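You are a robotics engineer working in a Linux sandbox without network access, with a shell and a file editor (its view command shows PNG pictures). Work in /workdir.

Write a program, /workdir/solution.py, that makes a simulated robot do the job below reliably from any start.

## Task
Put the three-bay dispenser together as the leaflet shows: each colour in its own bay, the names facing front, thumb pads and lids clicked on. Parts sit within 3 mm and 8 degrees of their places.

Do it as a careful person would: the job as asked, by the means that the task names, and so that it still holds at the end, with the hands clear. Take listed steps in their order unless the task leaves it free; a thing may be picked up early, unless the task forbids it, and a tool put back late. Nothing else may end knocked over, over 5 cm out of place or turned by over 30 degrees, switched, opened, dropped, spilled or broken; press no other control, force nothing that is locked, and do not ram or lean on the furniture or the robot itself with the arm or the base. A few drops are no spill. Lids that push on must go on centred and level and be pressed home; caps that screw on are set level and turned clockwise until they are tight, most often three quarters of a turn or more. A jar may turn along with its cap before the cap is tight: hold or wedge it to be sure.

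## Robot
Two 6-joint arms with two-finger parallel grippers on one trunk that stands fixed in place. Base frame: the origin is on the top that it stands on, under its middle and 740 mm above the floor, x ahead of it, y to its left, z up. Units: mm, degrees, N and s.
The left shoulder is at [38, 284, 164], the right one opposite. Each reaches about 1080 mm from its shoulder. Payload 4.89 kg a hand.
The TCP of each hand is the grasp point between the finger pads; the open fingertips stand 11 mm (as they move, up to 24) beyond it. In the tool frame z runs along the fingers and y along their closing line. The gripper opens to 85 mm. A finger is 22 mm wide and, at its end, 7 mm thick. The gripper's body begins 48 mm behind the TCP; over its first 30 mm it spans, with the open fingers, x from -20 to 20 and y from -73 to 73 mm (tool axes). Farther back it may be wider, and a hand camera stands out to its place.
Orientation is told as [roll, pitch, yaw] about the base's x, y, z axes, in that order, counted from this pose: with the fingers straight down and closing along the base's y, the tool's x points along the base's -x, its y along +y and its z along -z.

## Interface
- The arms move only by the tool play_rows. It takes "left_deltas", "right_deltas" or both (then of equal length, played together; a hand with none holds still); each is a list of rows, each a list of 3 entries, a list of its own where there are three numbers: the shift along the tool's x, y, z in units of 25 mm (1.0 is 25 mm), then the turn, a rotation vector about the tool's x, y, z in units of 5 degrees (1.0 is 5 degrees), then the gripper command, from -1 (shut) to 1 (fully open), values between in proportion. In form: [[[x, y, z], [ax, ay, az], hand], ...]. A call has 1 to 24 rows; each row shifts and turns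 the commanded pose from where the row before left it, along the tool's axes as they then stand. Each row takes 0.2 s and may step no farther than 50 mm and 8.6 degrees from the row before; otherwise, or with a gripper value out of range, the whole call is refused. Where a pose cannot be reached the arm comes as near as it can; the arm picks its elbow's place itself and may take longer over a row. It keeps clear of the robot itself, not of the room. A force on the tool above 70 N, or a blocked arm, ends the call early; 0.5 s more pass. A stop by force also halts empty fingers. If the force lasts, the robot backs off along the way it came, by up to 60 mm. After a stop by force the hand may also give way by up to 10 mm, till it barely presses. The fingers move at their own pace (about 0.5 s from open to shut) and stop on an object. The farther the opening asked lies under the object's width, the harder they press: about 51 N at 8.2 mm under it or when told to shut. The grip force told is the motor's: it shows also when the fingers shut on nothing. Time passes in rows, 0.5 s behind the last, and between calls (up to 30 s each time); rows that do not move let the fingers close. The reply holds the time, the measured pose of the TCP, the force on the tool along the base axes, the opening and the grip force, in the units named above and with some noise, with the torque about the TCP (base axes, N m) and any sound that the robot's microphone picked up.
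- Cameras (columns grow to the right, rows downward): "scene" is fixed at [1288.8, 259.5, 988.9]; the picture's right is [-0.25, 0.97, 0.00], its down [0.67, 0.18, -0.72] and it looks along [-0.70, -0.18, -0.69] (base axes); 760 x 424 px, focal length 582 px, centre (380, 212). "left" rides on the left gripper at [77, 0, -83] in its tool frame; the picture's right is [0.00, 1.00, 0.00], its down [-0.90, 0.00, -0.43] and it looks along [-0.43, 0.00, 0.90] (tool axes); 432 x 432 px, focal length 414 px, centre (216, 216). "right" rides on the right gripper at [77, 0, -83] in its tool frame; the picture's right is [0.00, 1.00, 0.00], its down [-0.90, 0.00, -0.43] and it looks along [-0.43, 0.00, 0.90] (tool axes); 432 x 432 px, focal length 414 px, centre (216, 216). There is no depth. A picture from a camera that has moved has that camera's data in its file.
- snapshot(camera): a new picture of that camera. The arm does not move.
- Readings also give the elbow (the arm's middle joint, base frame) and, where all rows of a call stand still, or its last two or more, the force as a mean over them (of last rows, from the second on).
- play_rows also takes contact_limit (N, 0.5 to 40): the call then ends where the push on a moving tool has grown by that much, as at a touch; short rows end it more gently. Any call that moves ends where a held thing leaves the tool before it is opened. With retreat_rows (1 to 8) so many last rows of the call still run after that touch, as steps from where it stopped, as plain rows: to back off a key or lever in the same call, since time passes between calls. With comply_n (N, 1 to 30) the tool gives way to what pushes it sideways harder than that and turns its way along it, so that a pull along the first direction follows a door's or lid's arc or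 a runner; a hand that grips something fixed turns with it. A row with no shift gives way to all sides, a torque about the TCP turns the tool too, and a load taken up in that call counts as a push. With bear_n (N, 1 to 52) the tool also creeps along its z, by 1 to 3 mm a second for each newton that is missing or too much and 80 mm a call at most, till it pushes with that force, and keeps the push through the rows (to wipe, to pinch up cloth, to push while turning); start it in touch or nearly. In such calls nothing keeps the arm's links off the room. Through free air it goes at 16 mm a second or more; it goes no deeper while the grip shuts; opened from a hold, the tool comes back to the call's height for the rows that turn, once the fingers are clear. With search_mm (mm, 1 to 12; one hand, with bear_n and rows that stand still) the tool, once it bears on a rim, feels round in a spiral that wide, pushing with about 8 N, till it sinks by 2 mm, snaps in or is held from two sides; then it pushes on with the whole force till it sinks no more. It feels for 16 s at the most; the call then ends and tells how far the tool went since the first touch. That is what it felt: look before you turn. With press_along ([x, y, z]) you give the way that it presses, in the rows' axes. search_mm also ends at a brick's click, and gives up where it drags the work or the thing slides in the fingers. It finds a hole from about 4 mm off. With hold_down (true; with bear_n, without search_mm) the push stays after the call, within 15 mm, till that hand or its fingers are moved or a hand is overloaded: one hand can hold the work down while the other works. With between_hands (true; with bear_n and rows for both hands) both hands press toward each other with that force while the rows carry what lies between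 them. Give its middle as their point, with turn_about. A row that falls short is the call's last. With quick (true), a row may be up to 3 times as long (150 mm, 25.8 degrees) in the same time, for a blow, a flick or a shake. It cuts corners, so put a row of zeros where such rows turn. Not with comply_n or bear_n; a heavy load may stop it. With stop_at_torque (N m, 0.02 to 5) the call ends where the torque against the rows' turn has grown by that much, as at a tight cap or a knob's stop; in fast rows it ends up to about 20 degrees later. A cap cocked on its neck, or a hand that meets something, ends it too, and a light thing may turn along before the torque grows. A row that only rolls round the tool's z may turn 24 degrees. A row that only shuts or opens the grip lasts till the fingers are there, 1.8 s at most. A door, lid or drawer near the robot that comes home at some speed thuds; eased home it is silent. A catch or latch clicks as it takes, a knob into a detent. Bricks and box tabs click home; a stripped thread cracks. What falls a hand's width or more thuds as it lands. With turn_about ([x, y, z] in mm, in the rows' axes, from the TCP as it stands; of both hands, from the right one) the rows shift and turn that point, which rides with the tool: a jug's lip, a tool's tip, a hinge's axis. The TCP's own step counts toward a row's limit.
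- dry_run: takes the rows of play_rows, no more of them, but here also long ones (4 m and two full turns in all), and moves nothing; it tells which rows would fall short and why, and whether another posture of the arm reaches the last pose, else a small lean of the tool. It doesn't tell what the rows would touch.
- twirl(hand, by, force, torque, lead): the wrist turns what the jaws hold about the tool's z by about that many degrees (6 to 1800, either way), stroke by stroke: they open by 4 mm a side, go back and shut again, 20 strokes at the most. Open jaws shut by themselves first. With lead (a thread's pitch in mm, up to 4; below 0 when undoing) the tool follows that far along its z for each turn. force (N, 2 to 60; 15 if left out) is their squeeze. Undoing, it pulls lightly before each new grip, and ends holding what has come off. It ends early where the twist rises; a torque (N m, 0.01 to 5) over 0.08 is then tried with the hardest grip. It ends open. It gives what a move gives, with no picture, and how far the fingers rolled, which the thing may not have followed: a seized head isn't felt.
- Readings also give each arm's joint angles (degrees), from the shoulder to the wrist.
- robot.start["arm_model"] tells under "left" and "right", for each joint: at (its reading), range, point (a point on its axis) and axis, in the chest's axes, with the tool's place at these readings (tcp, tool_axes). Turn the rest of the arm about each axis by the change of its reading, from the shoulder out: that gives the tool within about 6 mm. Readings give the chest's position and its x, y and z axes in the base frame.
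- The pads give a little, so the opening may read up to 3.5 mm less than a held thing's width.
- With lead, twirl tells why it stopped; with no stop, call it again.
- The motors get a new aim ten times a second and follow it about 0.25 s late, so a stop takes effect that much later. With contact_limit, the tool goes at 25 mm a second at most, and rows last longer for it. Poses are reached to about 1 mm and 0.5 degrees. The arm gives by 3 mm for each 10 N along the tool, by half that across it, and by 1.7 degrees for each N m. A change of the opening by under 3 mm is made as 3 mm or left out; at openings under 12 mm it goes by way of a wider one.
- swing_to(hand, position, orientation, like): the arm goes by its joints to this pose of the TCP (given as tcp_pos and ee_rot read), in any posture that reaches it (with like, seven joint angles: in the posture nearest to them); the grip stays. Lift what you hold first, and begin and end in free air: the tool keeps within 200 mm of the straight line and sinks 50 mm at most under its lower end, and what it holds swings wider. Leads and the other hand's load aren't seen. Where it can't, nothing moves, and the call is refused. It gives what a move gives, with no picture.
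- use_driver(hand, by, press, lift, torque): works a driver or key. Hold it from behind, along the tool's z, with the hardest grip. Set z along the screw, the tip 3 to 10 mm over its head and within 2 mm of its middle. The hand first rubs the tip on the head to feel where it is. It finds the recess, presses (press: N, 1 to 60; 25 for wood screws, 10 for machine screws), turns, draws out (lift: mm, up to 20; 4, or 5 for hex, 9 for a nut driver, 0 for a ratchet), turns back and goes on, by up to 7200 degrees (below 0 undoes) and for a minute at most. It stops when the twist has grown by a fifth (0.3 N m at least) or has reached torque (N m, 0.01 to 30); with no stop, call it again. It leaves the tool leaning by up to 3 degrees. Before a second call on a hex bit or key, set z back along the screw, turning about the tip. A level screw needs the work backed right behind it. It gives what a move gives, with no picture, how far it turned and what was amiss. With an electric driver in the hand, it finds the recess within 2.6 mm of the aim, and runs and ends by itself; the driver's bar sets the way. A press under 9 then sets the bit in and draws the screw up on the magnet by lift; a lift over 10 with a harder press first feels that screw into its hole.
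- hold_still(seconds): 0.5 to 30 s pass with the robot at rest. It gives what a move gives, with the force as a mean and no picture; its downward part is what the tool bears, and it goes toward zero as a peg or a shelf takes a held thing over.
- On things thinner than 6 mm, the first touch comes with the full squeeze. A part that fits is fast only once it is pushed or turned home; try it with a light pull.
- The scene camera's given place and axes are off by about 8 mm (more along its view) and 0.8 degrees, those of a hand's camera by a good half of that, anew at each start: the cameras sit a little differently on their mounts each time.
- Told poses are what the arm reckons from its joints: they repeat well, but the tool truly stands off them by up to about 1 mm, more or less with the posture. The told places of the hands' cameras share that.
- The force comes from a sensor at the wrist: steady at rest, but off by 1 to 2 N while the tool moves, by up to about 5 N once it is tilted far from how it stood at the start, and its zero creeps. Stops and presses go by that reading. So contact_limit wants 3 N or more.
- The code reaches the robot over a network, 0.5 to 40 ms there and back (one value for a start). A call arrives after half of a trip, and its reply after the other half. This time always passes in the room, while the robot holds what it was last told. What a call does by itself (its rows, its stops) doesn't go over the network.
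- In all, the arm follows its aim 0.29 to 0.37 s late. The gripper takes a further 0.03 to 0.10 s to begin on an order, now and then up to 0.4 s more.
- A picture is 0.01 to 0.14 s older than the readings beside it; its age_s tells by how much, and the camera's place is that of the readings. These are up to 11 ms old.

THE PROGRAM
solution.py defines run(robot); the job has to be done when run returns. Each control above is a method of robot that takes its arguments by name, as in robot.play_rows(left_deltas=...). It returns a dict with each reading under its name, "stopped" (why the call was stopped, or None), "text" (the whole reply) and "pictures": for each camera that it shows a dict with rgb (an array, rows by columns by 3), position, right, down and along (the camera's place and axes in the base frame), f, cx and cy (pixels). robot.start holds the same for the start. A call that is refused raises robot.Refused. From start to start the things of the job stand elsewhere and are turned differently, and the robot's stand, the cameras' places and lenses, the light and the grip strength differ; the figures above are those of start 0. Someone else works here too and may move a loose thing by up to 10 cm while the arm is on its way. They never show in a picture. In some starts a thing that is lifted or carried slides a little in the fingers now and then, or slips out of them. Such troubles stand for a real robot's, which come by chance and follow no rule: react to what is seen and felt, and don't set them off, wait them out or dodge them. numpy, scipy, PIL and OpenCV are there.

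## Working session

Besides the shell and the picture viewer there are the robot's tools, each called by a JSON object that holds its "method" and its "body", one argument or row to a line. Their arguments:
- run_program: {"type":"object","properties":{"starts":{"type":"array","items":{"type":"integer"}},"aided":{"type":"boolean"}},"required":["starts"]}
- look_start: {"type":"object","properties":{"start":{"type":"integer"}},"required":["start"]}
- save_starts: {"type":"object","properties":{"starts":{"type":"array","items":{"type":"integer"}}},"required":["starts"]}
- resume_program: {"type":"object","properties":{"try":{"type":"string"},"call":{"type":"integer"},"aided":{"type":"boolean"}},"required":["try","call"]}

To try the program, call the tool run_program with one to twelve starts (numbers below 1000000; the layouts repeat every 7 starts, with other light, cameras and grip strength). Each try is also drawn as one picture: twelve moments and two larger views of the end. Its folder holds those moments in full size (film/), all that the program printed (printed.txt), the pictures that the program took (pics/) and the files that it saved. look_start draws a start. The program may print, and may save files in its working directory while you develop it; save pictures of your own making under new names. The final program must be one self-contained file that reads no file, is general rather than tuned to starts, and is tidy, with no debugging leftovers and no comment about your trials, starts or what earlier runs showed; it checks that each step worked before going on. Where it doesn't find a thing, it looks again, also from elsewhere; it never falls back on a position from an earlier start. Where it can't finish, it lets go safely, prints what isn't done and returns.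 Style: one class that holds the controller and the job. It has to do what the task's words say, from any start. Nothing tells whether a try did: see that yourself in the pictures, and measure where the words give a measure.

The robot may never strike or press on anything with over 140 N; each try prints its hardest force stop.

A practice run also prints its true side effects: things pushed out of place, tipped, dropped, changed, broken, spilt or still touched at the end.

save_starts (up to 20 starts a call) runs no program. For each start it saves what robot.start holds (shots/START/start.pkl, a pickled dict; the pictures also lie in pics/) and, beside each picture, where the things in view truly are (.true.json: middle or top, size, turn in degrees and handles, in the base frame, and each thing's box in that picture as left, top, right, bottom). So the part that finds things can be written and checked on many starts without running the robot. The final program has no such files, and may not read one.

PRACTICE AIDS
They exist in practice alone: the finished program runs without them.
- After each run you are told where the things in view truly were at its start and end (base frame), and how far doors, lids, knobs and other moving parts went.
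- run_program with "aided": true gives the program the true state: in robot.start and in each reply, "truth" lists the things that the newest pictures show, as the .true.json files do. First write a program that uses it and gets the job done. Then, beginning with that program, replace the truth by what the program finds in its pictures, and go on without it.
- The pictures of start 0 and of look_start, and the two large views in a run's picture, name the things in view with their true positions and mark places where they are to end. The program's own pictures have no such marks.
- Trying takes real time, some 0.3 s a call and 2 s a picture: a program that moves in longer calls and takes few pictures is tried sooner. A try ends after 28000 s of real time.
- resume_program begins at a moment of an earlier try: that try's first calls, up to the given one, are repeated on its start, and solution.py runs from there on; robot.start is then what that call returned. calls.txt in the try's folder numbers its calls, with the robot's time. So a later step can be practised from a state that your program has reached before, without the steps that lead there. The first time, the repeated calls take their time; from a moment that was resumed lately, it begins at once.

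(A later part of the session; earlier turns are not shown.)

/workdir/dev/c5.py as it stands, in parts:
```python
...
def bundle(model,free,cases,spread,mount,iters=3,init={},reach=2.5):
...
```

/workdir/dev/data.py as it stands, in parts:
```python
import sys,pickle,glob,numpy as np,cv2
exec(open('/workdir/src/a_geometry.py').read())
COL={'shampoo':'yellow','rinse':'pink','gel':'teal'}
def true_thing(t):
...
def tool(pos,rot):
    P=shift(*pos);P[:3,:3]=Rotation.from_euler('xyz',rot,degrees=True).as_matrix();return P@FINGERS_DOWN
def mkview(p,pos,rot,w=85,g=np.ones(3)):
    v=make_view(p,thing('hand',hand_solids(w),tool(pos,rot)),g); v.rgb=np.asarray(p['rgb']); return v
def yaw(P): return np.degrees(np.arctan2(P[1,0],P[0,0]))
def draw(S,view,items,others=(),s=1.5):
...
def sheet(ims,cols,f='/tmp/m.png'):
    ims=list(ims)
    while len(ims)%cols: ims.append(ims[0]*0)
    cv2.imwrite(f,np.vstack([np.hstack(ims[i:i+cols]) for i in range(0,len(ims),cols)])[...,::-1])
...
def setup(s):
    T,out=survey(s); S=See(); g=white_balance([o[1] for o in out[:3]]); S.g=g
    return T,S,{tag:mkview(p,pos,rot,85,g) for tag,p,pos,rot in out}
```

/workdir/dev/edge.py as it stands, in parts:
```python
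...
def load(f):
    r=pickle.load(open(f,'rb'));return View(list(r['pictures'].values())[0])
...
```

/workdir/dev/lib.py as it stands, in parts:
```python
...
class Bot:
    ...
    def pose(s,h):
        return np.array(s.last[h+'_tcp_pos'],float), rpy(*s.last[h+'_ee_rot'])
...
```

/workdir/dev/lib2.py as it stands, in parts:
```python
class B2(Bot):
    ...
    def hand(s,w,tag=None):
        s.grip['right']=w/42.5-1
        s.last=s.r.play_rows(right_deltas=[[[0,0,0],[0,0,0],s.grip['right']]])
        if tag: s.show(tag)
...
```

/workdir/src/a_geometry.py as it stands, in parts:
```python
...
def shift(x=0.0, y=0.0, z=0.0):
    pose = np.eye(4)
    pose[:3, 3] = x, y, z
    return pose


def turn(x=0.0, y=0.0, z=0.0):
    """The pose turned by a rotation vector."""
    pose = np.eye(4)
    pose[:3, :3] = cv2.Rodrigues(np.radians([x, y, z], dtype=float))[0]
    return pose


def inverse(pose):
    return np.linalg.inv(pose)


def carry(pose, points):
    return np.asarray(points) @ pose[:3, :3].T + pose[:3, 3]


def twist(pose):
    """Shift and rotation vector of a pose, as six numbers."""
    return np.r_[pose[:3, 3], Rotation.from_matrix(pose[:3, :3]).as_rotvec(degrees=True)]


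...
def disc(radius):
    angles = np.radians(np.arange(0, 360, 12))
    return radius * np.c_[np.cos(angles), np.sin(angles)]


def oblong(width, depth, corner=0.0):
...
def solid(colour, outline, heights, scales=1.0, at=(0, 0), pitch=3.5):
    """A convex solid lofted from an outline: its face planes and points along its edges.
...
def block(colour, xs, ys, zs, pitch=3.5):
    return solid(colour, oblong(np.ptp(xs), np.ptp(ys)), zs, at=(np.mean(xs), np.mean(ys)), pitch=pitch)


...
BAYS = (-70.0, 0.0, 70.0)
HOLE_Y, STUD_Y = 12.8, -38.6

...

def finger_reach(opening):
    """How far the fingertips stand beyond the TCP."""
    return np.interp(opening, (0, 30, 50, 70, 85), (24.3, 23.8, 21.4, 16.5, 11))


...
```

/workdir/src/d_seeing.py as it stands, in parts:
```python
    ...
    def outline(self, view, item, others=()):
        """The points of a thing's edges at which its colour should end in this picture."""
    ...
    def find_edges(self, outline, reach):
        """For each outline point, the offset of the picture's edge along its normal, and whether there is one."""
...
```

```bash
cd /workdir && cat dev/c2.py dev/c4.py dev/c5.py dev/c6.py dev/m2.py dev/m3.py dev/pr.sh; ls runs runs/010_start0
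```

```text
exec(open('/workdir/dev/data.py').read())
import time
for s in range(0,12):
    T,out=survey(s); S=See(); V={tag:mkview(p,pos,rot) for tag,p,pos,rot in out}
    for name,tag,yaws in [('dispenser frame','over1',range(0,360,6)),('dispenser pump','over0',[0]),('yellow thumb pad','over0',[0]),('teal thumb pad','over0',[0]),('pink thumb pad','over0',[0]),('shampoo chamber','over2',range(0,360,10)),('gel chamber','over2',range(0,360,10)),('chamber lid','over2',range(0,180,10))]:
        tr=[true_thing(t) for t in T[name]]; it=true_thing(T[name][0]); z=it.pose[2,3]
        if it.kind=='frame': it.solids=frame_solids()
        t0=time.time(); g=S.guesses(V[tag],it,[shift(z=z)@turn(z=a) for a in yaws],6)
        print(s,name[:12].ljust(12),'%.1fs'%(time.time()-t0),' '.join('%.2f%s'%(sc,'*' if any(np.linalg.norm(P[:2,3]-t.pose[:2,3])<15 and (len(yaws)==1 or abs((yaw(P)-yaw(t.pose)+90)%180-90)<12) for t in tr) else ' ') for sc,P in g))
exec(open('/workdir/dev/data.py').read())
import time
cal={}
for s in range(0,12):
    T,S,V=setup(s); f=true_thing(T['dispenser frame'][0]); P0=f.pose.copy()
    f.pose=P0@shift(3,-2)@turn(z=1.5); t0=time.time()
    vs=[V[f'frame{k}'] for k in range(3)]
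    q=S.fit([f],vs,[10,10,.01,.01,.01,5],reaches=(14,9,6,4,3,2,2,2),mount=1)
    cal[s]=(S.mount_error,f.pose,S.g)
    line=f'{s} q={q:.2f} {time.time()-t0:.1f}s mount {twist(S.mount_error)} frame {twist(inverse(P0)@f.pose)[[0,1,5]]}'
    al=[x for x in (true_thing(t) for v in T.values() for t in v) if x]
    for name,tag in [('dispenser pump','pump'),('yellow thumb pad','pump'),('rinse chamber','chamber'),('chamber lid','lid')]:
        it=[x for x in al if x.name==name]; it=it[len(it)//2]; P=it.pose.copy(); it.pose=P@shift(1.5,1.5)
        q=S.fit([it],[V[tag]],[5,5,.01,.01,.01,5],others=al); line+=f' | {q:.2f} {(it.pose-P)[:2,3].round(1)}'
    print(line)
    if s==2: sheet([draw(S,v,[f],s=1.3) for v in vs]+[draw(S,V[t],al,s=1.3) for t in('pump','chamber','lid')],3)
pickle.dump(cal,open('/tmp/cal.pkl','wb'))
# bundle fit of model dimensions
exec(open('/workdir/dev/data.py').read())
def frame_model(W=108,yf=-17.1,zs=80,zb=74,y0=38.7,y1=49.1,zw=112,Ws=108,rh=10.2,yh=12.8,lw=28,l0=91,l1=105,wi=102,z0=8,sp=70):
    solids = [block(None, (-115, 115), (-57.5, 57.5), (0, z0), 10),
              block("white", (-W, W), (y0, y1), (z0, zw), 6),
              block("white", (-Ws, Ws), (yf, y0), (zb, zs), 6),
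              block("white", (-Ws, -wi), (yf, y0), (z0, zb), 6),
              block("white", (wi, Ws), (yf, y0), (z0, zb), 6)]
    for x, colour in zip((-sp,0,sp), COLOURS):
        solids += [solid("black", disc(rh), (zs-.1, zs+.1), at=(x, yh)),
                   block(colour, (x - lw, x + lw), (y0-.1, y0+.3), (l0, l1)),
                   block(None, (x - 16, x + 16), (-55, yf), (68, 76), 10),
                   solid(None, oblong(8, 8), (76, 86), at=(x, STUD_Y))]
    return solids
def bundle(model,free,cases,spread,mount,iters=3,init={},reach=2.5):
    import inspect
    par={k:v.default for k,v in inspect.signature(model).parameters.items()}; par.update(init)
    for it in range(iters):
        H=np.eye(len(free))*.05; g=np.zeros(len(free)); E=[]
        sol=model(**par); alt=[model(**dict(par,**{k:par[k]+.002})) for k in free]
        allp=np.vstack([b.points for b in sol]); D=[(np.vstack([b.points for b in a])-allp)/.002 if sum(len(b.points) for b in a)==len(allp) else allp*0 for a in alt]
        from scipy.spatial import cKDTree; tree=cKDTree(allp)
        for S,item,views,others,*ax in cases:
            col=[b.colour for b in item.solids]; item.solids=model(**par)
            for b,c in zip(item.solids,col): b.colour=c
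            S.fit([item],views,spread,others=others,reaches=(4,2.5,2),mount=mount,axes=ax[0] if ax else None); A=[];e=[]
            for v in views:
                o=S.outline(v,item,[v.hand]+[x for x in others if x is not item])
                if len(o.points)<5: continue
                off,ok=S.find_edges(o,reach); cam=S.camera(v)
                loc=carry(inverse(cam),o.points); bc=np.c_[o.normals,-(o.normals*loc[:,:2]).sum(1)/loc[:,2]]*v.f/loc[:,2:]; bw=bc@cam[:3,:3].T; bl=bw@item.pose[:3,:3]
                L=carry(inverse(item.pose),o.points); idx=tree.query(L)[1]; bp=bw@ax[0][:3,:3] if ax else bw; lev=(o.points-carry(item.pose,item.middle))@(ax[0][:3,:3] if ax else np.eye(3))
                A.append(np.c_[np.array([(bl*d[idx]).sum(1) for d in D]).T,bp,np.radians(np.cross(lev,bp)),-bc,-np.radians(np.cross(loc,bc))][ok]); e.append(off[ok])
            if not A: continue
            A=np.vstack(A);e=np.concatenate(e);w=1/(1+(e/.7)**2);n=len(free);E+=list(e)
            M=(A.T*w)@A;r=(A.T*w)@e;M[n:,n:]+=np.diag(np.r_[spread,mount*np.array([5,5,5,.5,.5,.5])]**-2.)
            K=M[:n,n:]@np.linalg.inv(M[n:,n:]);H+=M[:n,:n]-K@M[n:,:n];g+=r[:n]-K@r[n:]
        d=np.linalg.solve(H,g)
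        for k,x in zip(free,d): par[k]+=float(np.clip(1.3*x,-1.5,1.5))
    print('mad %.3f'%np.median(np.abs(E)),{k:round(par[k],2) for k in free},'sd',np.sqrt(np.diag(np.linalg.inv(H))))
    return par
if __name__=='__main__':
    cases=[];P0=[]
    for s in range(12):
        T,S,V=setup(s); f=true_thing(T['dispenser frame'][0]); vs=[V[f'frame{k}'] for k in range(3)]+[V['over1']];P0.append(f.pose.copy())
        S.fit([f],vs,[10,10,.01,.01,.01,5],reaches=(14,9,6,4,3,2,2,2),mount=1); cases.append((S,f,vs,[]))
    par=bundle(frame_model,'W yf zb y0 y1 zw Ws rh lw l0 l1 wi z0 sp'.split(),cases,[10,10,.01,.01,.01,5],1,6)
    print(np.mean([twist(inverse(P)@c[1].pose)[[0,1,5]] for P,c in zip(P0,cases)],0))
    sheet([draw(c[0],v,[c[1]],s=1.3) for c in cases[1:3] for v in c[2][:3]],3)
__name__='x'
exec(open('/workdir/dev/c5.py').read())
import collections
acc=collections.defaultdict(list)
for s in [0,1,2,4,5,6,7,8,9,10,11,12]:
    D=pickle.load(open(f'/workdir/runs/010_start{s}/data.pkl','rb')); tr=D[-1][-1]
    f=true_thing([t for t in tr if t['name']=='dispenser frame'][0])
    for t in tr:
        if t['centre'][2]>60 and t['name'].split()[-1] in('pump','pad','chamber','lid'):
            l=carry(inverse(f.pose),np.array(t['centre'],float)); acc[t['name'].split()[-1]].append([l[0]-70*round(l[0]/70),l[1],l[2]])
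for k,v in acc.items(): print(k,np.mean(v,0),np.std(v,0),len(v))
cases=[];P0=[];cal={};SV={}
for s in range(12):
    T,S,V=setup(s); f=true_thing(T['dispenser frame'][0]); vs=[V[f'frame{k}'] for k in range(3)]+[V['over1']];P0.append(f.pose.copy());SV[s]=T,S,V
    S.fit([f],vs,[10,10,.01,.01,.01,5],reaches=(14,9,6,4,3,2,2,2),mount=1); cases.append((S,f,vs,[]))
par=bundle(frame_model,'W yf zb y0 y1 zw Ws rh lw l0 l1 wi z0 sp'.split(),cases,[10,10,.01,.01,.01,5],1,5,dict(zb=69,z0=12,l0=92.5,zw=112.8,y1=49.4))
print(np.mean([twist(inverse(P)@c[1].pose)[[0,1,5]] for P,c in zip(P0,cases)],0))
pickle.dump({s:(c[0].mount_error,c[1].pose,c[0].g) for s,c in enumerate(cases)},open('/tmp/cal.pkl','wb'))
sheet([draw(c[0],v,[c[1]],s=1.2) for c in cases[5:7] for v in c[2][:3]],3)
def pump_model(r=17,z0=42,z1=54,rs=6,zs=64.5,zt=66,k=.8): return [solid(None, disc(9.5), (0, 10, 42), (0.4, 1, 1)),solid("black", disc(r), (z0, z1)),solid("white", disc(rs), (z1, zs, zt), (1, 1, k))]
def pad_model(r=15,z0=0,z1=15,z2=17,k=.88,kb=.95,zb=1): return [solid('x', disc(r), (z0,zb, z1, z2), (kb,1, 1, k))]
def chamber_model(w=58,d=50,c=3,z0=0,z1=100,lw=25,l0=46,l1=72): return [solid('x', oblong(w,d,c), (z0,z1),pitch=3.3),block("white", (-lw, lw), (-d/2-.1, -24), (l0,l1),3.3)]
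def lid_model(pw=52,pd=44,z0=0,z1=8,z2=11,w=58,d=50,c=2,hw=32,hd=14,z3=25): return [solid("white", oblong(pw,pd, 2), (z0,z1),pitch=3.3),solid("white", oblong(w,d,c), (z1,z2),pitch=3.3),solid("white", oblong(hw,hd, 3), (z2,z3),pitch=3.3)]
for kind,model,free in [('pump',pump_model,'r z0 z1 rs zs zt'),('pad',pad_model,'r z0 z1 z2'),('chamber',chamber_model,'w d c z0 z1 lw l0 l1'),('lid',lid_model,'pw pd z0 z1 z2 w d c hw hd z3')]:
    cases=[]
    for s in [0,1,2,4,5,6,7,8,9,10,11]:
        T,S,V=SV[s]; al=[x for x in (true_thing(t) for v in T.values() for t in v) if x]
        D=pickle.load(open(f'/workdir/runs/010_start{s}/data.pkl','rb'))
        for it in al:
            if it.kind!=kind: continue
            vs=[V[k] for k in (('pump','over0') if kind in('pump','pad') else ('chamber','lid','over2'))]
            for o in D:
                if o[0].endswith('_pre') and any(t['name']==it.name and np.linalg.norm(carry(it.pose,it.middle)-t['centre'])<2 for t in o[-1]) and np.hypot(*(it.pose[:2,3]-o[2][:2]))<30: vs.append(mkview(o[1],o[2],o[3],o[4],S.g))
            cases.append((S,it,vs,al))
    bundle(model,free.split(),cases,[5,5,.01,.01,.01,5],1e-6,4)
import pickle,sys,numpy as np,cv2
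tags=sys.argv[1].split(','); starts=[int(s) for s in sys.argv[2].split(',')]; cols=int(sys.argv[3]); sc=float(sys.argv[4])
ims=[]
for s in starts:
    T,out=pickle.load(open(f'/workdir/runs/009_start{s}/data.pkl','rb'))
    for t in tags: ims.append(cv2.resize(np.asarray([o for o in out if o[0]==t][0][1]['rgb']),None,fx=sc,fy=sc,interpolation=cv2.INTER_AREA))
while len(ims)%cols: ims.append(ims[0]*0)
cv2.imwrite('/tmp/m.png',np.vstack([np.hstack(ims[i:i+cols]) for i in range(0,len(ims),cols)])[...,::-1])
import pickle,sys,numpy as np,cv2
ims=[]
for a in sys.argv[3:]:
    d,t=a.split(':'); D=pickle.load(open(f'/workdir/runs/{d}/data.pkl','rb'))
    im=np.asarray([o for o in D if o[0]==t][0][1]['rgb']); im=im[:,(im.shape[1]-432)//2:][:,:432]
    im=cv2.copyMakeBorder(im,0,432-im.shape[0],0,0,0); sc=float(sys.argv[2]); ims.append(cv2.resize(im,None,fx=sc,fy=sc,interpolation=cv2.INTER_AREA))
cols=int(sys.argv[1])
while len(ims)%cols: ims.append(ims[0]*0)
cv2.imwrite('/tmp/m.png',np.vstack([np.hstack(ims[i:i+cols]) for i in range(0,len(ims),cols)])[...,::-1])
sed -E "s/\{'stops so far[^}]*\}//; s/ rot=\[[^]]*\]//; s/stop=None//; s/\{\}//; s/; the commanded pose now lies.*//; s/stopped in row ([0-9]+) \(right hand\): the force on the tool changed by as much as was asked/TOUCH\1/" "$1" | cut -c1-330
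runs:
002_start2
003_start0
004_start0
004_start4
005_start0
006_start0
007_start3
008_start3
009_start0
009_start1
009_start10
009_start11
009_start2
009_start3
009_start4
009_start5
009_start6
009_start7
009_start8
009_start9
010_start0
010_start1
010_start10
010_start11
010_start12
010_start2
010_start4
010_start5
010_start6
010_start7
010_start8
010_start9

runs/010_start0:
calls.txt
data.pkl
film
film.png
log.txt
pics
printed.txt
solution.py
```

```bash
cd /workdir && python3 dev/m2.py over0,over1,over2,chamber,lid,frame0,frame1,frame2,pump 2 3 1 && cp /tmp/m.png /tmp/m1.png && python3 dev/m3.py 4 0.8 010_start2:pump0_pre 010_start2:pump0_above 010_start2:pump0_done 010_start2:pink_pre 010_start2:pink_above 010_start2:pink_done 010_start2:rinse_pre 010_start2:rinse_above 010_start2:rinse_done 010_start2:shampoo_above 010_start2:lid0_pre 010_start2:lid0_above 010_start2:lid0_done 010_start2:lid2_pre 010_start2:lid2_above 010_start2:end
```

```text
(no output)
```

View /tmp/m1.png

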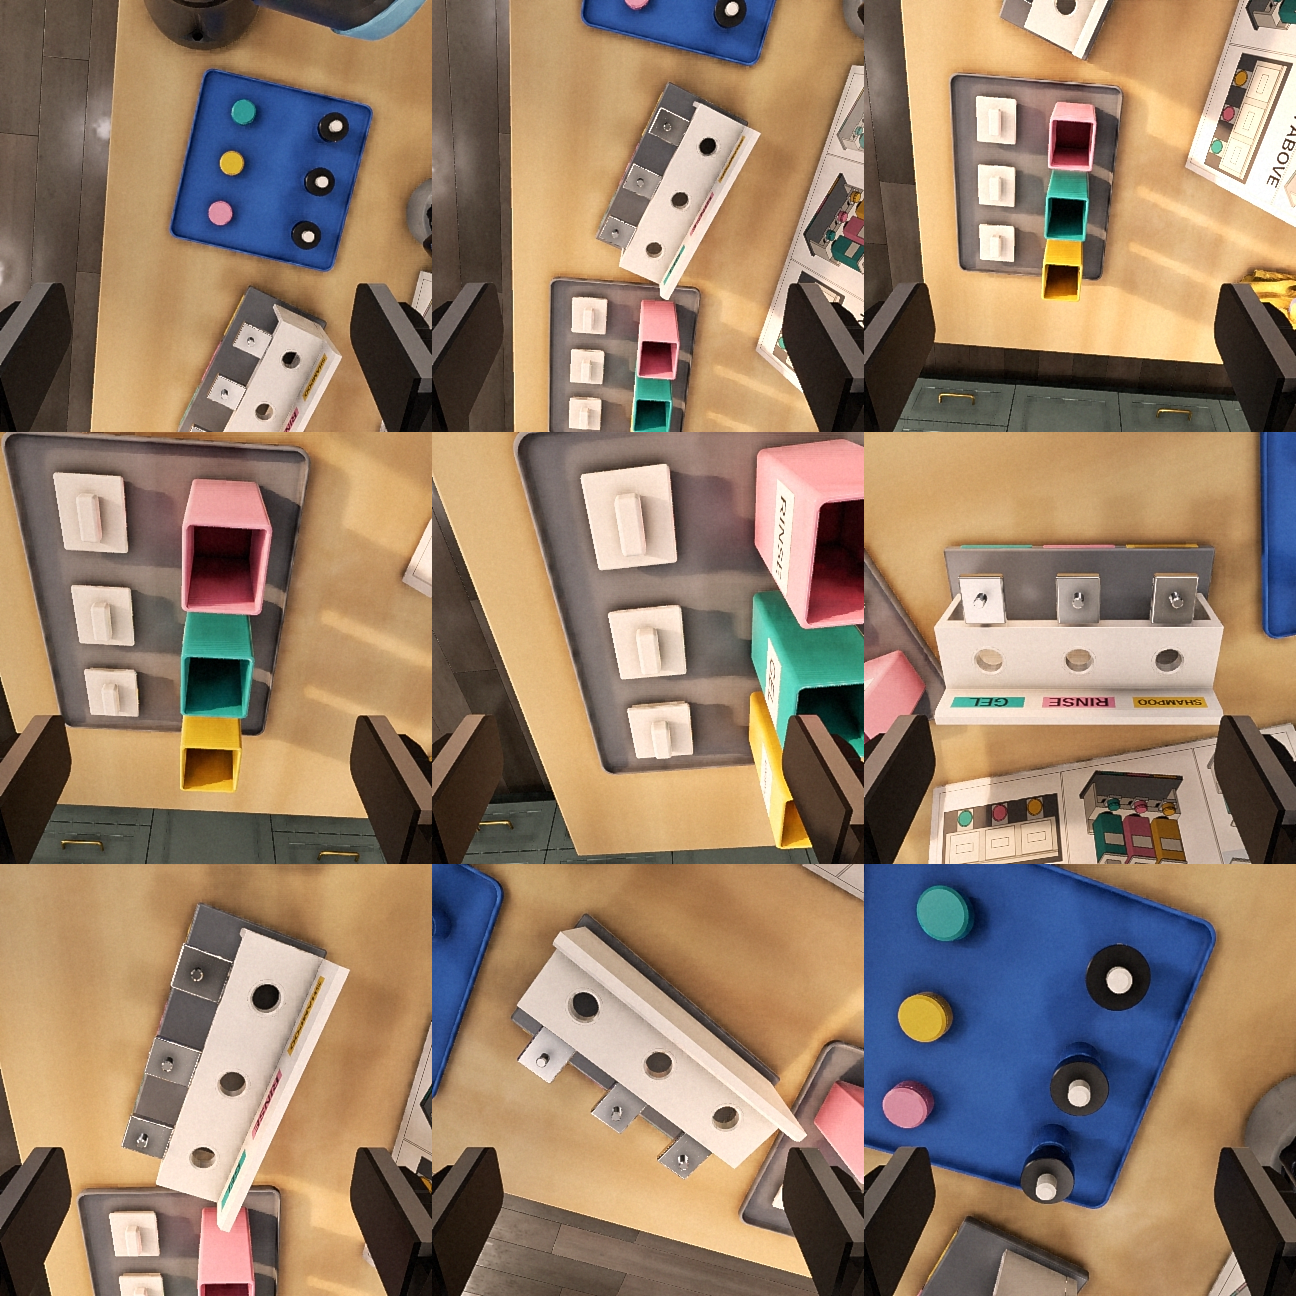

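View /tmp/m.png

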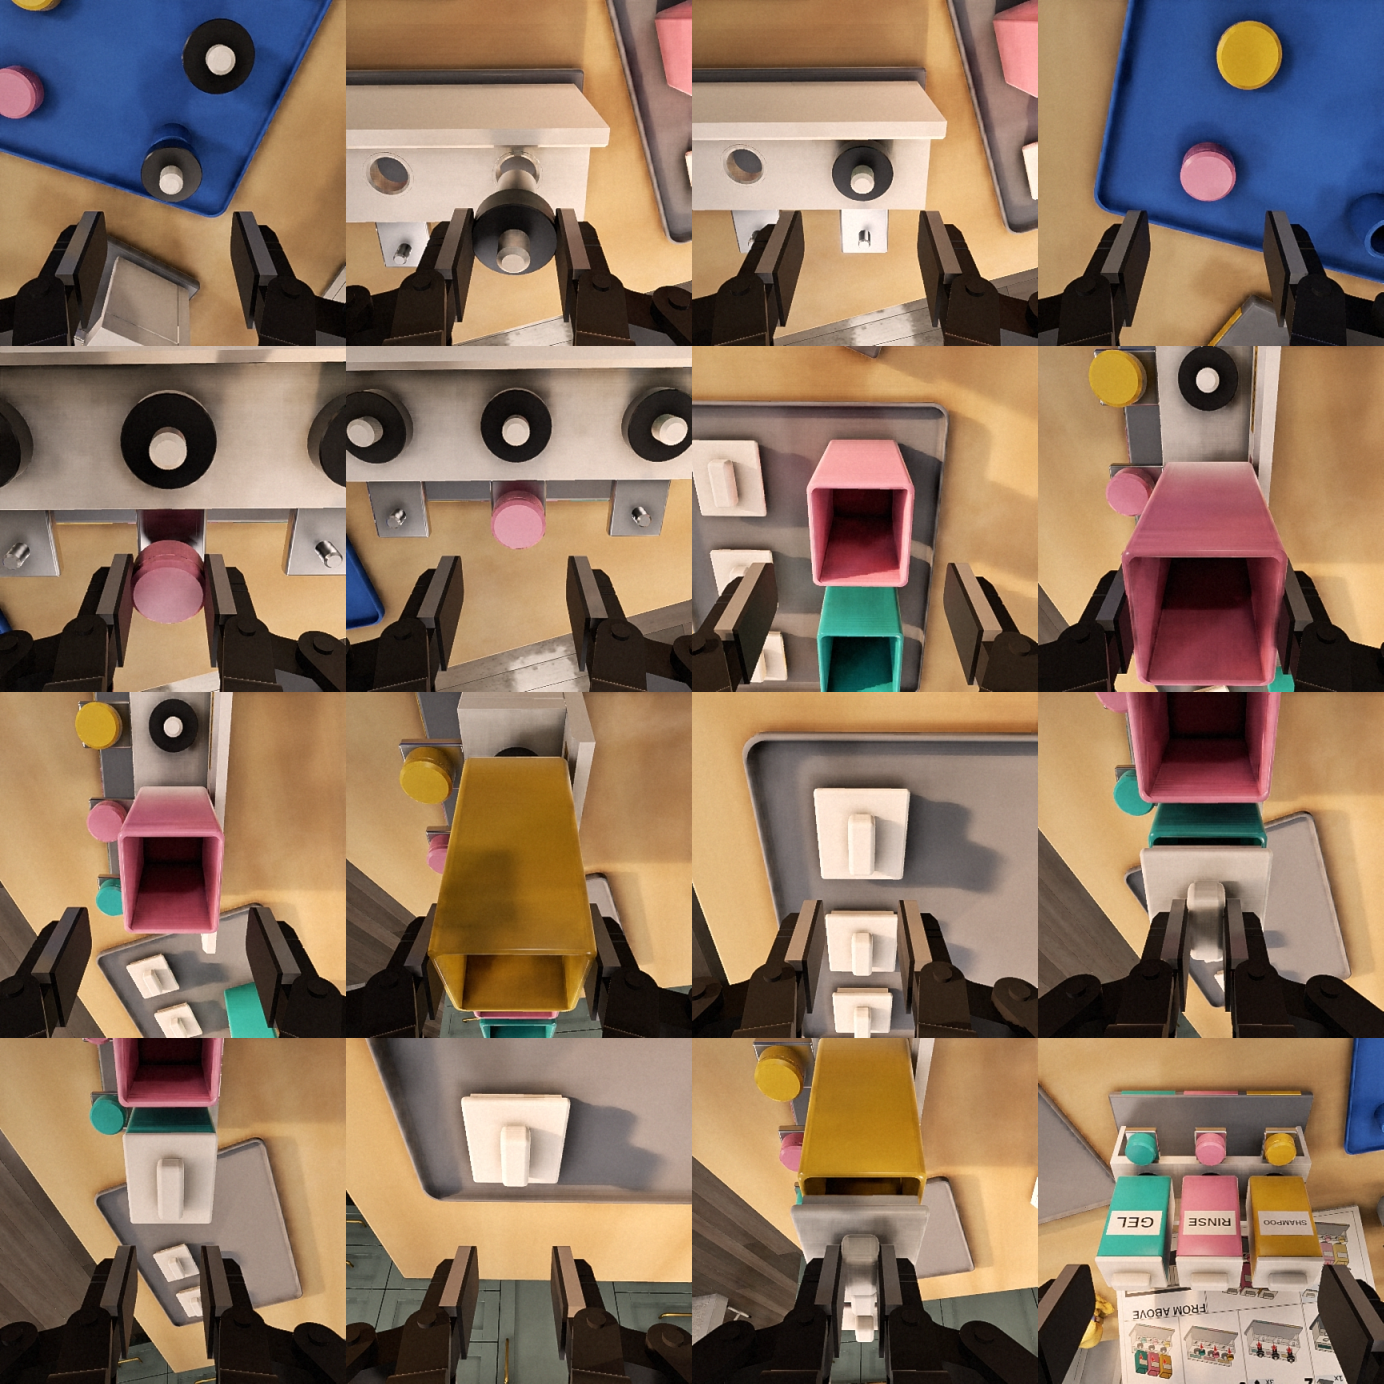

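```bash
cd /workdir && python3 - <<'E'
import re
s=open('src/a_geometry.py').read()
a=s.index('HOLE_Y, STUD_Y'); b=s.index('def finger_reach')
s=s[:a]+'''HOLE_Y, STUD_Y = 12.8, -39.2


def frame_solids(colours=(None, None, None)):
    solids = [block(None, (-115, 115), (-57.5, 57.5), (0, 12.5), 10),
              block("white", (-108.2, 108.2), (38.7, 49.4), (12.5, 112.8), 6),
              block("white", (-108.4, 108.4), (-17.2, 38.7), (69.2, 80), 6),
              block("white", (-108.4, -102.4), (-17.2, 38.7), (12.5, 69.2), 6),
              block("white", (102.4, 108.4), (-17.2, 38.7), (12.5, 69.2), 6)]
    for x, colour in zip(BAYS, colours):
        solids += [solid("black", disc(10.1), (79.9, 80.1), at=(x, HOLE_Y)),
                   block(colour, (x - 27.7, x + 27.7), (38.6, 39), (92.6, 104.8)),
                   block(None, (x - 16, x + 16), (-55, -17.2), (68, 76), 10),
                   solid(None, oblong(8, 8), (76, 86), at=(x, STUD_Y))]
    return solids


def pump_solids():
    return [solid(None, disc(9.5), (0, 10, 42), (0.4, 1, 1)),
            solid("black", disc(16.8), (42, 55)),
            solid("white", disc(6.1), (55, 64.5, 66), (1, 1, 0.8))]


def pad_solids(colour):
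    return [solid(colour, disc(15), (0, 15.5, 17), (1, 1, 0.9))]


def chamber_solids(colour):
    return [solid(colour, oblong(58.8, 50.6, 4.5), (2.5, 100)),
            block("white", (-24.2, 24.2), (-25.4, -24), (50.3, 76.5))]


def lid_solids():
    return [solid("white", oblong(53, 44, 2), (0, 9)),
            solid("white", oblong(58, 50, 2.7), (9, 12)),
            solid("white", oblong(34, 14, 3), (12, 25))]


'''+s[b:]
open('src/a_geometry.py','w').write(s)
E
cat > dev/z1.py <<'E'
import pickle,numpy as np,cv2
def get(run,tag):
    D=pickle.load(open(f'/workdir/runs/{run}/data.pkl','rb'))
    if isinstance(D,tuple): D=D[1]
    return np.asarray([o for o in D if o[0]==tag][0][1]['rgb'])[::-1,::-1]
ims=[]
for run,tag in [('010_start2','lid2_pre'),('010_start4','lid2_above'),('010_start4','lid2_done'),('010_start4','teal_above'),('010_start4','teal_pre'),('010_start4','gel_pre')]:
    ims.append(cv2.resize(get(run,tag),None,fx=1.2,fy=1.2,interpolation=cv2.INTER_CUBIC))
cv2.imwrite('/tmp/m.png',np.vstack([np.hstack(ims[:3]),np.hstack(ims[3:])])[...,::-1])
E
python3 dev/z1.py; grep -m3 -i heard runs/010_start2/log.txt | cut -c1-500; grep -i -m2 "STOP" runs/010_start9/log.txt | cut -c1-300;  grep NOTE runs/010_start9/log.txt | cut -c1-400; grep NOTE runs/010_start8/log.txt | cut -c1-400
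```

```text
press          t=90.8 p=[353.2, -26.0, 103.7] rot=[0.2, -0.2, -66.1] cmd=[352.5, -25.7, 93.2] F=[-2.8, -6.6, 28.4] T=[-0.09, 0.05, 0.02] w=29.6 g=39.9 stop=None {'heard': 'snap'}
press          t=115.7 p=[291.5, -59.3, 105.3] rot=[0.1, 10.3, -65.7] cmd=[291.3, -58.4, 93.2] F=[-8.2, -10.9, 33.7] T=[-0.07, 0.11, 0.08] w=29.6 g=39.5 stop=None {'heard': 'snap'}
press          t=141.7 p=[420.9, -5.9, 106.8] rot=[0.4, 20.5, -65.9] cmd=[419.7, -6.2, 94.3] F=[-2.3, 0.5, 29.6] T=[0.14, -0.06, -0.05] w=29.6 g=39.4 stop=None {'heard': 'snap'}
at part        t=11.9 p=[160.4, -106.2, 72.2] rot=[0.1, 0.0, 56.7] cmd=[161.0, -106.0, 72.3] F=[0.0, 0.0, 0.8] T=[0.0, 0.02, 0.01] w=50.4 g=0.0 stop=None {}
shut           t=13.6 p=[160.4, -106.2, 72.3] rot=[0.1, 0.0, 57.0] cmd=[161.0, -106.0, 72.3] F=[0.5, -0.2, 0.5] T=[0.02, 0.09, 0.0] w=34.0 g=49.5 stop=None {}
NOTE pink no snap
NOTE teal no snap
NOTE rinse STOP 172.4 [479.4, 158.9, 307.1] stopped in row 6 (right hand): the held thing left the tool; the commanded pose is now the measured one thud
NOTE [([411.0, 230.0, 31.0], 39.0, 97)]
NOTE lid1 no snap
NOTE rinse STOP 160.5 [473.9, 169.7, 245.8] stopped in row 5 (right hand): the held thing left the tool; the commanded pose is now the measured one None
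NOTE [([486.0, 165.0, 54.0], 47.0, 0)]
NOTE lid0 width 0.0
NOTE lid0 STOP 218.2 [378.0, 34.2, 236.5] None None
NOTE [([568.0, 109.0, 17.0], 44.0, 0), ([608.0, 163.0, 17.0], 45.0, 0), ([672.0, 226.0, 17.0], 45.0, 0)]
NOTE lid1 no snap
NOTE lid2 slid [ 0.6 -0.4  1.8] 2
```

View /tmp/m.png

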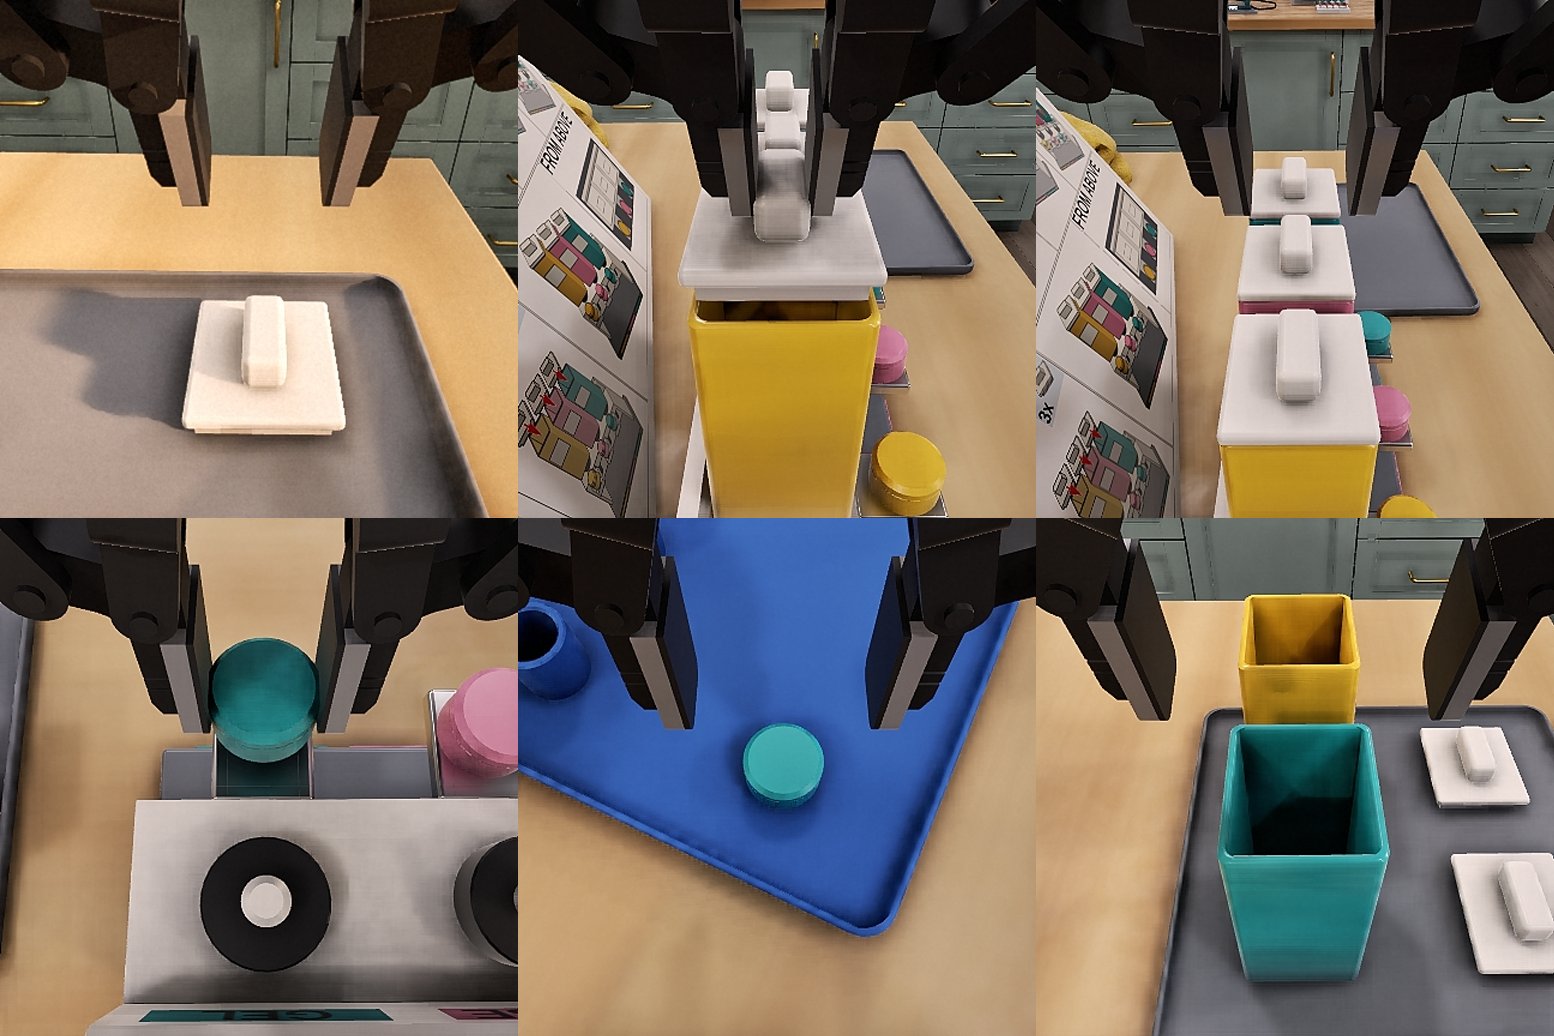

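```bash
cd /workdir && cat > dev/c7.py <<'E'
__name__='x'
exec(open('/workdir/dev/c5.py').read())
import collections,sys
cal=pickle.load(open('/tmp/cal.pkl','rb'))
NAMES={'pump':'dispenser pump','pink':'pink thumb pad','yellow':'yellow thumb pad','teal':'teal thumb pad','rinse':'rinse chamber','gel':'gel chamber','shampoo':'shampoo chamber','lid':'chamber lid'}
def cases(suffix):
    for s in [0,1,2,4,5,6,7,8,9,10,11]:
        S=See(); S.mount_error,fp,S.g=cal[s]
        for tag,p,pos,rot,w,tr in pickle.load(open(f'/workdir/runs/010_start{s}/data.pkl','rb')):
            if not tag.endswith(suffix): continue
            name=NAMES[tag.split('_')[0].rstrip('012')]
            al=[x for x in map(true_thing,tr) if x]; H=tool(pos,rot); tip=carry(H,[0,0,22])
            c=[x for x in al if x.name==name]
            if not c: continue
            it=min(c,key=lambda x:np.linalg.norm(carry(x.pose,x.middle)-tip))
            if np.linalg.norm(carry(it.pose,it.middle)-tip)>(40 if suffix=='above' else 110): continue
            f=[x for x in al if x.kind=='frame']
            if f: f[0].pose=fp.copy()
            yield s,tag,S,mkview(p,pos,rot,w,S.g),it,[x for x in al if x is not it],H
if __name__=='x' and len(sys.argv)>1:
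  for suffix in sys.argv[1:]:
    acc=collections.defaultdict(list); ims=[]; FR=collections.defaultdict(list)
    rng=np.random.default_rng(0)
    for s,tag,S,v,it,oth,H in cases(suffix):
        P=it.pose.copy(); it.pose=H@shift(rng.normal()*1,0,rng.normal()*2)@inverse(H)@P
        if suffix=='above': q=S.fit([it],[v],[2,.3,3,.3,2,.3],others=oth,axes=H,reaches=(14,9,5,3,2,2))
        else: it.pose=shift(1,1)@P; q=S.fit([it],[v],[3,3,2,.01,.01,3],others=oth,reaches=(9,5,3,2,2))
        d=carry(it.pose,it.middle)-carry(P,it.middle); A=turn(z=yaw(H@FINGERS_DOWN))[:3,:3]
        acc[it.kind].append([q,*(d@A),twist(inverse(H)@it.pose@inverse(P)@H)[4]])
        f=[x for x in oth if x.kind=='frame']
        if f and suffix!='pre':
            P=f[0].pose.copy(); q=S.fit(f,[v],[1.5,1.5,.01,.01,.01,.5],others=[it]+[x for x in oth if x is not f[0]],reaches=(6,3,2,2)); FR[tag.split('_')[0] if it.kind in('chamber','lid') else it.kind].append([q,*twist(inverse(P)@f[0].pose)[[0,1,5]]])
        if s in (4,5) and tag.split('_')[0] in('pump1','teal','shampoo','lid1'): ims.append(draw(S,v,[it]+f,oth,s=1))
    for k,a in list(acc.items())+[('frame@'+k,a) for k,a in FR.items()]: a=np.array(a); print(suffix,k,len(a),'mean',a.mean(0),'sd',a.std(0),'minq',np.sort(a[:,0])[:3])
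    if suffix=='above': sheet(ims,4)
E
OMP_NUM_THREADS=1 python3 dev/c7.py pre above done
```

```text
pre pump 33 mean [ 0.91  1.09 -0.12 -0.06  0.  ] sd [0.04 0.7  0.47 0.62 0.  ] minq [0.79 0.8  0.84]
pre pad 33 mean [ 0.72  1.26 -0.11  0.76  0.  ] sd [0.18 1.   0.48 0.35 0.  ] minq [0.24 0.45 0.45]
pre chamber 33 mean [ 0.88  0.7  -0.22  1.32  0.  ] sd [0.09 0.7  0.53 0.72 0.  ] minq [0.7  0.7  0.72]
pre lid 33 mean [ 0.75  0.68 -0.04  0.46  0.  ] sd [0.09 1.07 0.64 0.55 0.  ] minq [0.56 0.58 0.62]
above pump 33 mean [ 0.69  1.16 -0.01 -0.36  0.97] sd [0.1  0.54 0.32 0.89 0.7 ] minq [0.56 0.57 0.58]
above pad 32 mean [ 0.5   1.41  0.05  0.48 -0.2 ] sd [0.17 1.01 0.3  1.74 0.89] minq [0.14 0.15 0.2 ]
above chamber 31 mean [ 0.77  1.2  -0.11  1.19 -0.25] sd [0.08 0.73 0.44 1.05 0.68] minq [0.6  0.62 0.63]
above lid 32 mean [ 0.74  2.77 -0.03  0.39  0.22] sd [0.07 0.97 0.5  0.61 1.24] minq [0.61 0.61 0.62]
above frame@pump 33 mean [ 0.85 -0.13 -0.81 -0.05] sd [0.06 0.35 0.65 0.07] minq [0.72 0.74 0.76]
above frame@pad 32 mean [ 0.94  0.03 -1.07 -0.01] sd [0.05 0.51 0.72 0.08] minq [0.82 0.84 0.84]
above frame@rinse 9 mean [ 0.82  0.53 -0.17 -0.07] sd [0.13 0.44 0.45 0.1 ] minq [0.58 0.62 0.77]
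above frame@gel 11 mean [ 0.15 -0.05 -0.05 -0.04] sd [0.32 0.25 0.28 0.08] minq [0. 0. 0.]
above frame@shampoo 11 mean [ 0.85  0.14 -0.21  0.01] sd [0.04 0.56 0.32 0.06] minq [0.74 0.84 0.85]
above frame@lid0 10 mean [ 0.09 -0.05  0.01 -0.02] sd [0.28 0.16 0.04 0.07] minq [0. 0. 0.]
above frame@lid1 11 mean [ 0.12 -0.01 -0.05 -0.02] sd [0.26 0.05 0.2  0.04] minq [0. 0. 0.]
above frame@lid2 11 mean [ 0.31  0.17 -0.08  0.02] sd [0.41 0.76 0.24 0.06] minq [0. 0. 0.]
done pump 33 mean [0.82 0.93 0.12 0.05 0.  ] sd [0.07 0.51 0.46 0.36 0.  ] minq [0.7  0.72 0.74]
done pad 32 mean [0.77 0.63 0.1  0.58 0.  ] sd [0.07 0.55 0.44 0.37 0.  ] minq [0.68 0.68 0.68]
done chamber 31 mean [ 0.78  1.17 -0.13  1.08  0.  ] sd [0.13 0.95 0.53 0.74 0.  ] minq [0.45 0.61 0.65]
done lid 32 mean [0.96 0.05 0.01 0.27 0.  ] sd [0.17 0.59 0.68 0.31 0.  ] minq [0.   0.85 0.97]
done frame@pump 33 mean [ 0.88 -0.09 -0.79 -0.02] sd [0.05 0.33 0.62 0.07] minq [0.74 0.76 0.77]
done frame@pad 32 mean [ 0.93 -0.05 -0.81 -0.04] sd [0.09 0.54 0.59 0.1 ] minq [0.71 0.71 0.74]
done frame@rinse 9 mean [ 0.58  0.28 -0.04  0.02] sd [0.01 0.22 0.51 0.1 ] minq [0.56 0.57 0.57]
done frame@gel 11 mean [ 0.16 -0.08 -0.07 -0.03] sd [0.33 0.17 0.34 0.06] minq [0. 0. 0.]
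done frame@shampoo 11 mean [ 0.85 -0.02 -0.28 -0.01] sd [0.07 0.35 0.2  0.1 ] minq [0.7  0.79 0.82]
done frame@lid0 10 mean [ 0.09 -0.    0.02  0.  ] sd [0.27 0.   0.06 0.  ] minq [0. 0. 0.]
done frame@lid1 11 mean [ 0.16 -0.   -0.05 -0.03] sd [0.34 0.   0.18 0.06] minq [0. 0. 0.]
done frame@lid2 11 mean [ 0.09 -0.   -0.   -0.01] sd [0.29 0.   0.01 0.03] minq [0. 0. 0.]
```

View /tmp/m.png

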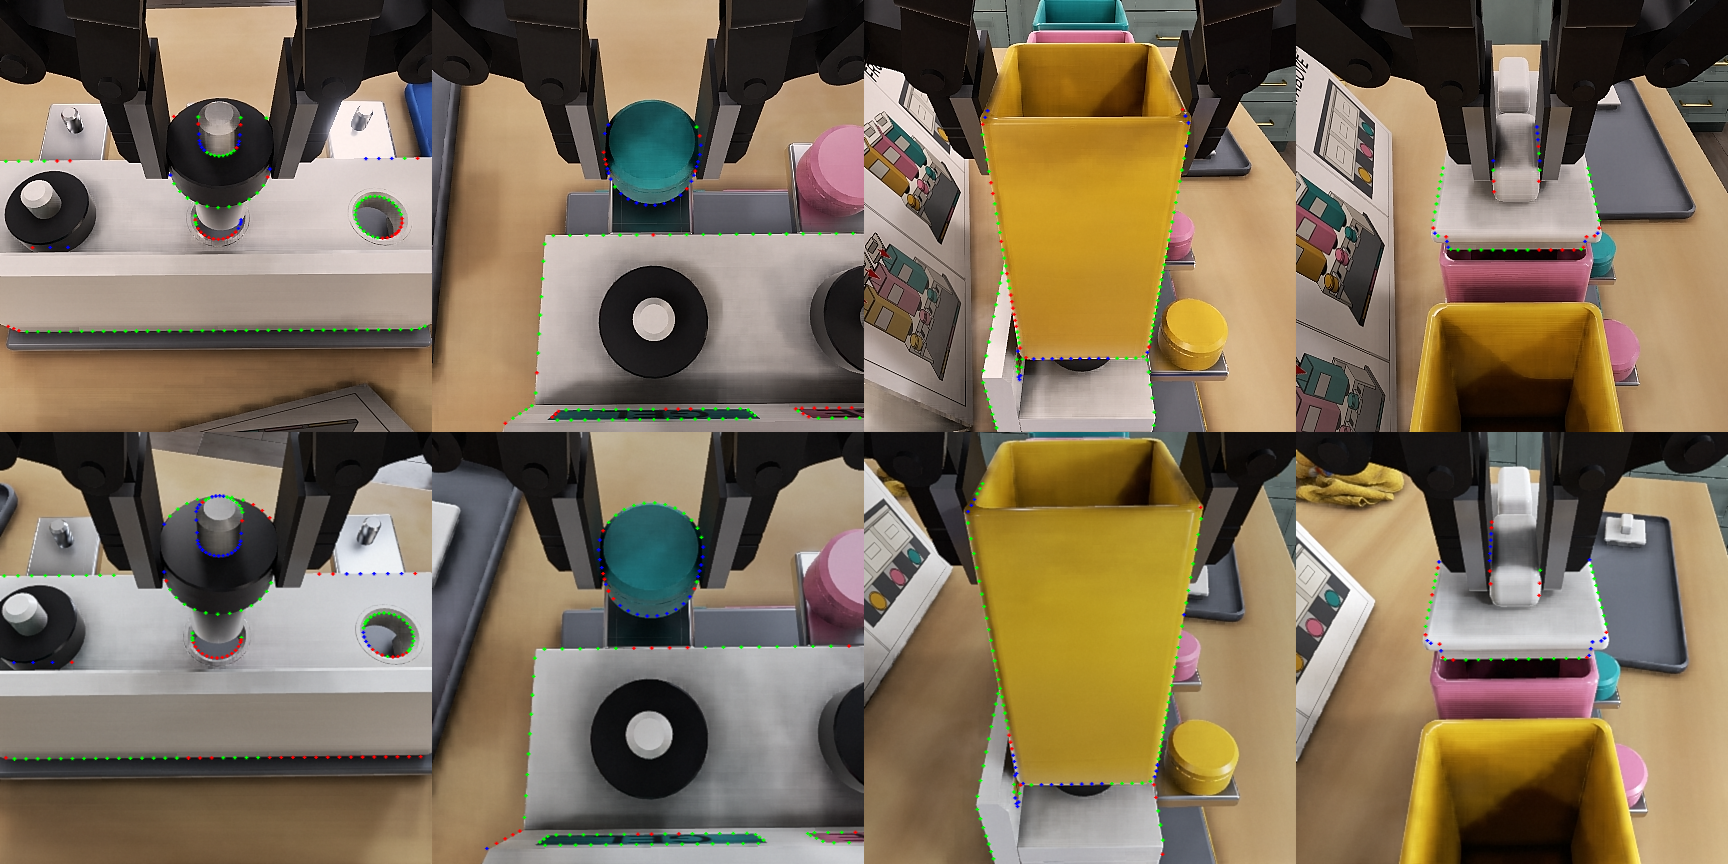

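```bash
cd /workdir && cat > dev/c8.py <<'E'
__name__='x'
exec(open('/workdir/dev/c5.py').read())
cal=pickle.load(open('/tmp/cal.pkl','rb'))
M=np.array([twist(c[0]) for c in cal.values()]); print('mount mean',M.mean(0),'sd',M.std(0))
cases=[];P0=[];SS=[0,1,2,4,5,6,7,8,9,10,11]
for s in SS:
    T,S,V=setup(s); f=true_thing(T['dispenser frame'][0]); P0.append(f.pose.copy()); vs=[V[f'frame{k}'] for k in range(3)]+[V['over1']]
    S.mount_error,f.pose,_=cal[s]
    for tag,p,pos,rot,w,tr in pickle.load(open(f'/workdir/runs/010_start{s}/data.pkl','rb')):
        if tag in('pump0_done','pump1_done','pump2_done'):
            v=mkview(p,pos,rot,w,S.g); 
            for t in tr:
                x=true_thing(t)
                if x and x.kind=='pump' and x.pose[2,3]>20:
                    for b in pump_solids()[1:]: v.hand.solids.append(solid(None,disc(20),(42,70)) and None or b) if 0 else None
            v.extra=[x for x in map(true_thing,tr) if x and x.kind!='frame']; vs.append(v)
    cases.append((S,f,vs,[]))
old=See.outline
See.outline=lambda self,view,item,others=():old(self,view,item,[*others,*getattr(view,'extra',[])])
par=bundle(frame_model,'W yf zs zb y0 y1 zw Ws rh lw l0 l1 wi z0 sp'.split(),cases,[10,10,.01,.01,.01,5],1,6,dict(zb=69,z0=12,l0=92.5,zw=112.8,y1=49.4))
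M=np.array([twist(c[0].mount_error) for c in cases]); print('mount mean',M.mean(0),'sd',M.std(0))
print(np.mean([twist(inverse(P)@c[1].pose)[[0,1,5]] for P,c in zip(P0,cases)],0))
# residuals against picture place
R=[]
for S,f,vs,_ in cases:
    for k,v in enumerate(vs):
        o=S.outline(v,f,[v.hand]); off,ok=S.find_edges(o,2.5); u=(o.pixels-v.centre)/216
        R.append(np.c_[np.full(len(u),k),(u*o.normals).sum(1),(u*o.normals).sum(1)*(u**2).sum(1),o.normals,off][ok])
R=np.vstack(R)
for k in range(7):
    r=R[R[:,0]==k]; A=np.c_[r[:,1:5],np.ones(len(r))]; w=1/(1+(r[:,5]/.7)**2); print(k,len(r),np.linalg.lstsq(A*w[:,None],r[:,5]*w,rcond=None)[0],np.median(abs(r[:,5])))
pickle.dump({s:(c[0].mount_error,c[1].pose,c[0].g) for s,c in zip(SS,cases)},open('/tmp/cal2.pkl','wb'))
E
OMP_NUM_THREADS=1 python3 dev/c8.py
```

```text
mount mean [ 0.42  1.53 -3.65  0.22  0.08 -0.01] sd [2.16 3.   5.93 0.27 0.21 0.51]
mad 0.226 {'W': 108.02, 'yf': -17.58, 'zs': 78.15, 'zb': 68.1, 'y0': 38.49, 'y1': 49.06, 'zw': 111.28, 'Ws': 108.26, 'rh': 10.14, 'lw': 27.69, 'l0': 90.98, 'l1': 103.11, 'wi': 102.3, 'z0': 12.57, 'sp': 69.98} sd [0.05 0.03 0.24 0.27 0.04 0.04 0.24 0.04 0.01 0.05 0.22 0.22 0.09 0.32 0.03]
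mount mean [ 0.26 -0.64 -2.61 -0.    0.08 -0.18] sd [1.89 2.98 5.21 0.29 0.23 0.26]
[ 0.2 -0.3  0.1]
0 3160 [-0.05 -0.32 -0.05 -0.01  0.07] 0.27285607159137726
1 3287 [-0.06  0.56 -0.01  0.02 -0.09] 0.21650294959545135
2 2410 [ 0.29 -0.34 -0.03 -0.12 -0.01] 0.20305421948432922
3 2445 [ 0.4  -0.88 -0.05  0.11 -0.04] 0.24169321358203888
4 1039 [-0.37 -0.05 -0.14 -0.    0.17] 0.19761689007282257
5 1110 [-0.14 -0.19 -0.07  0.02  0.13] 0.2340312823653221
6 783 [ 0.09  0.02  0.09  0.03 -0.02] 0.15293967723846436
```

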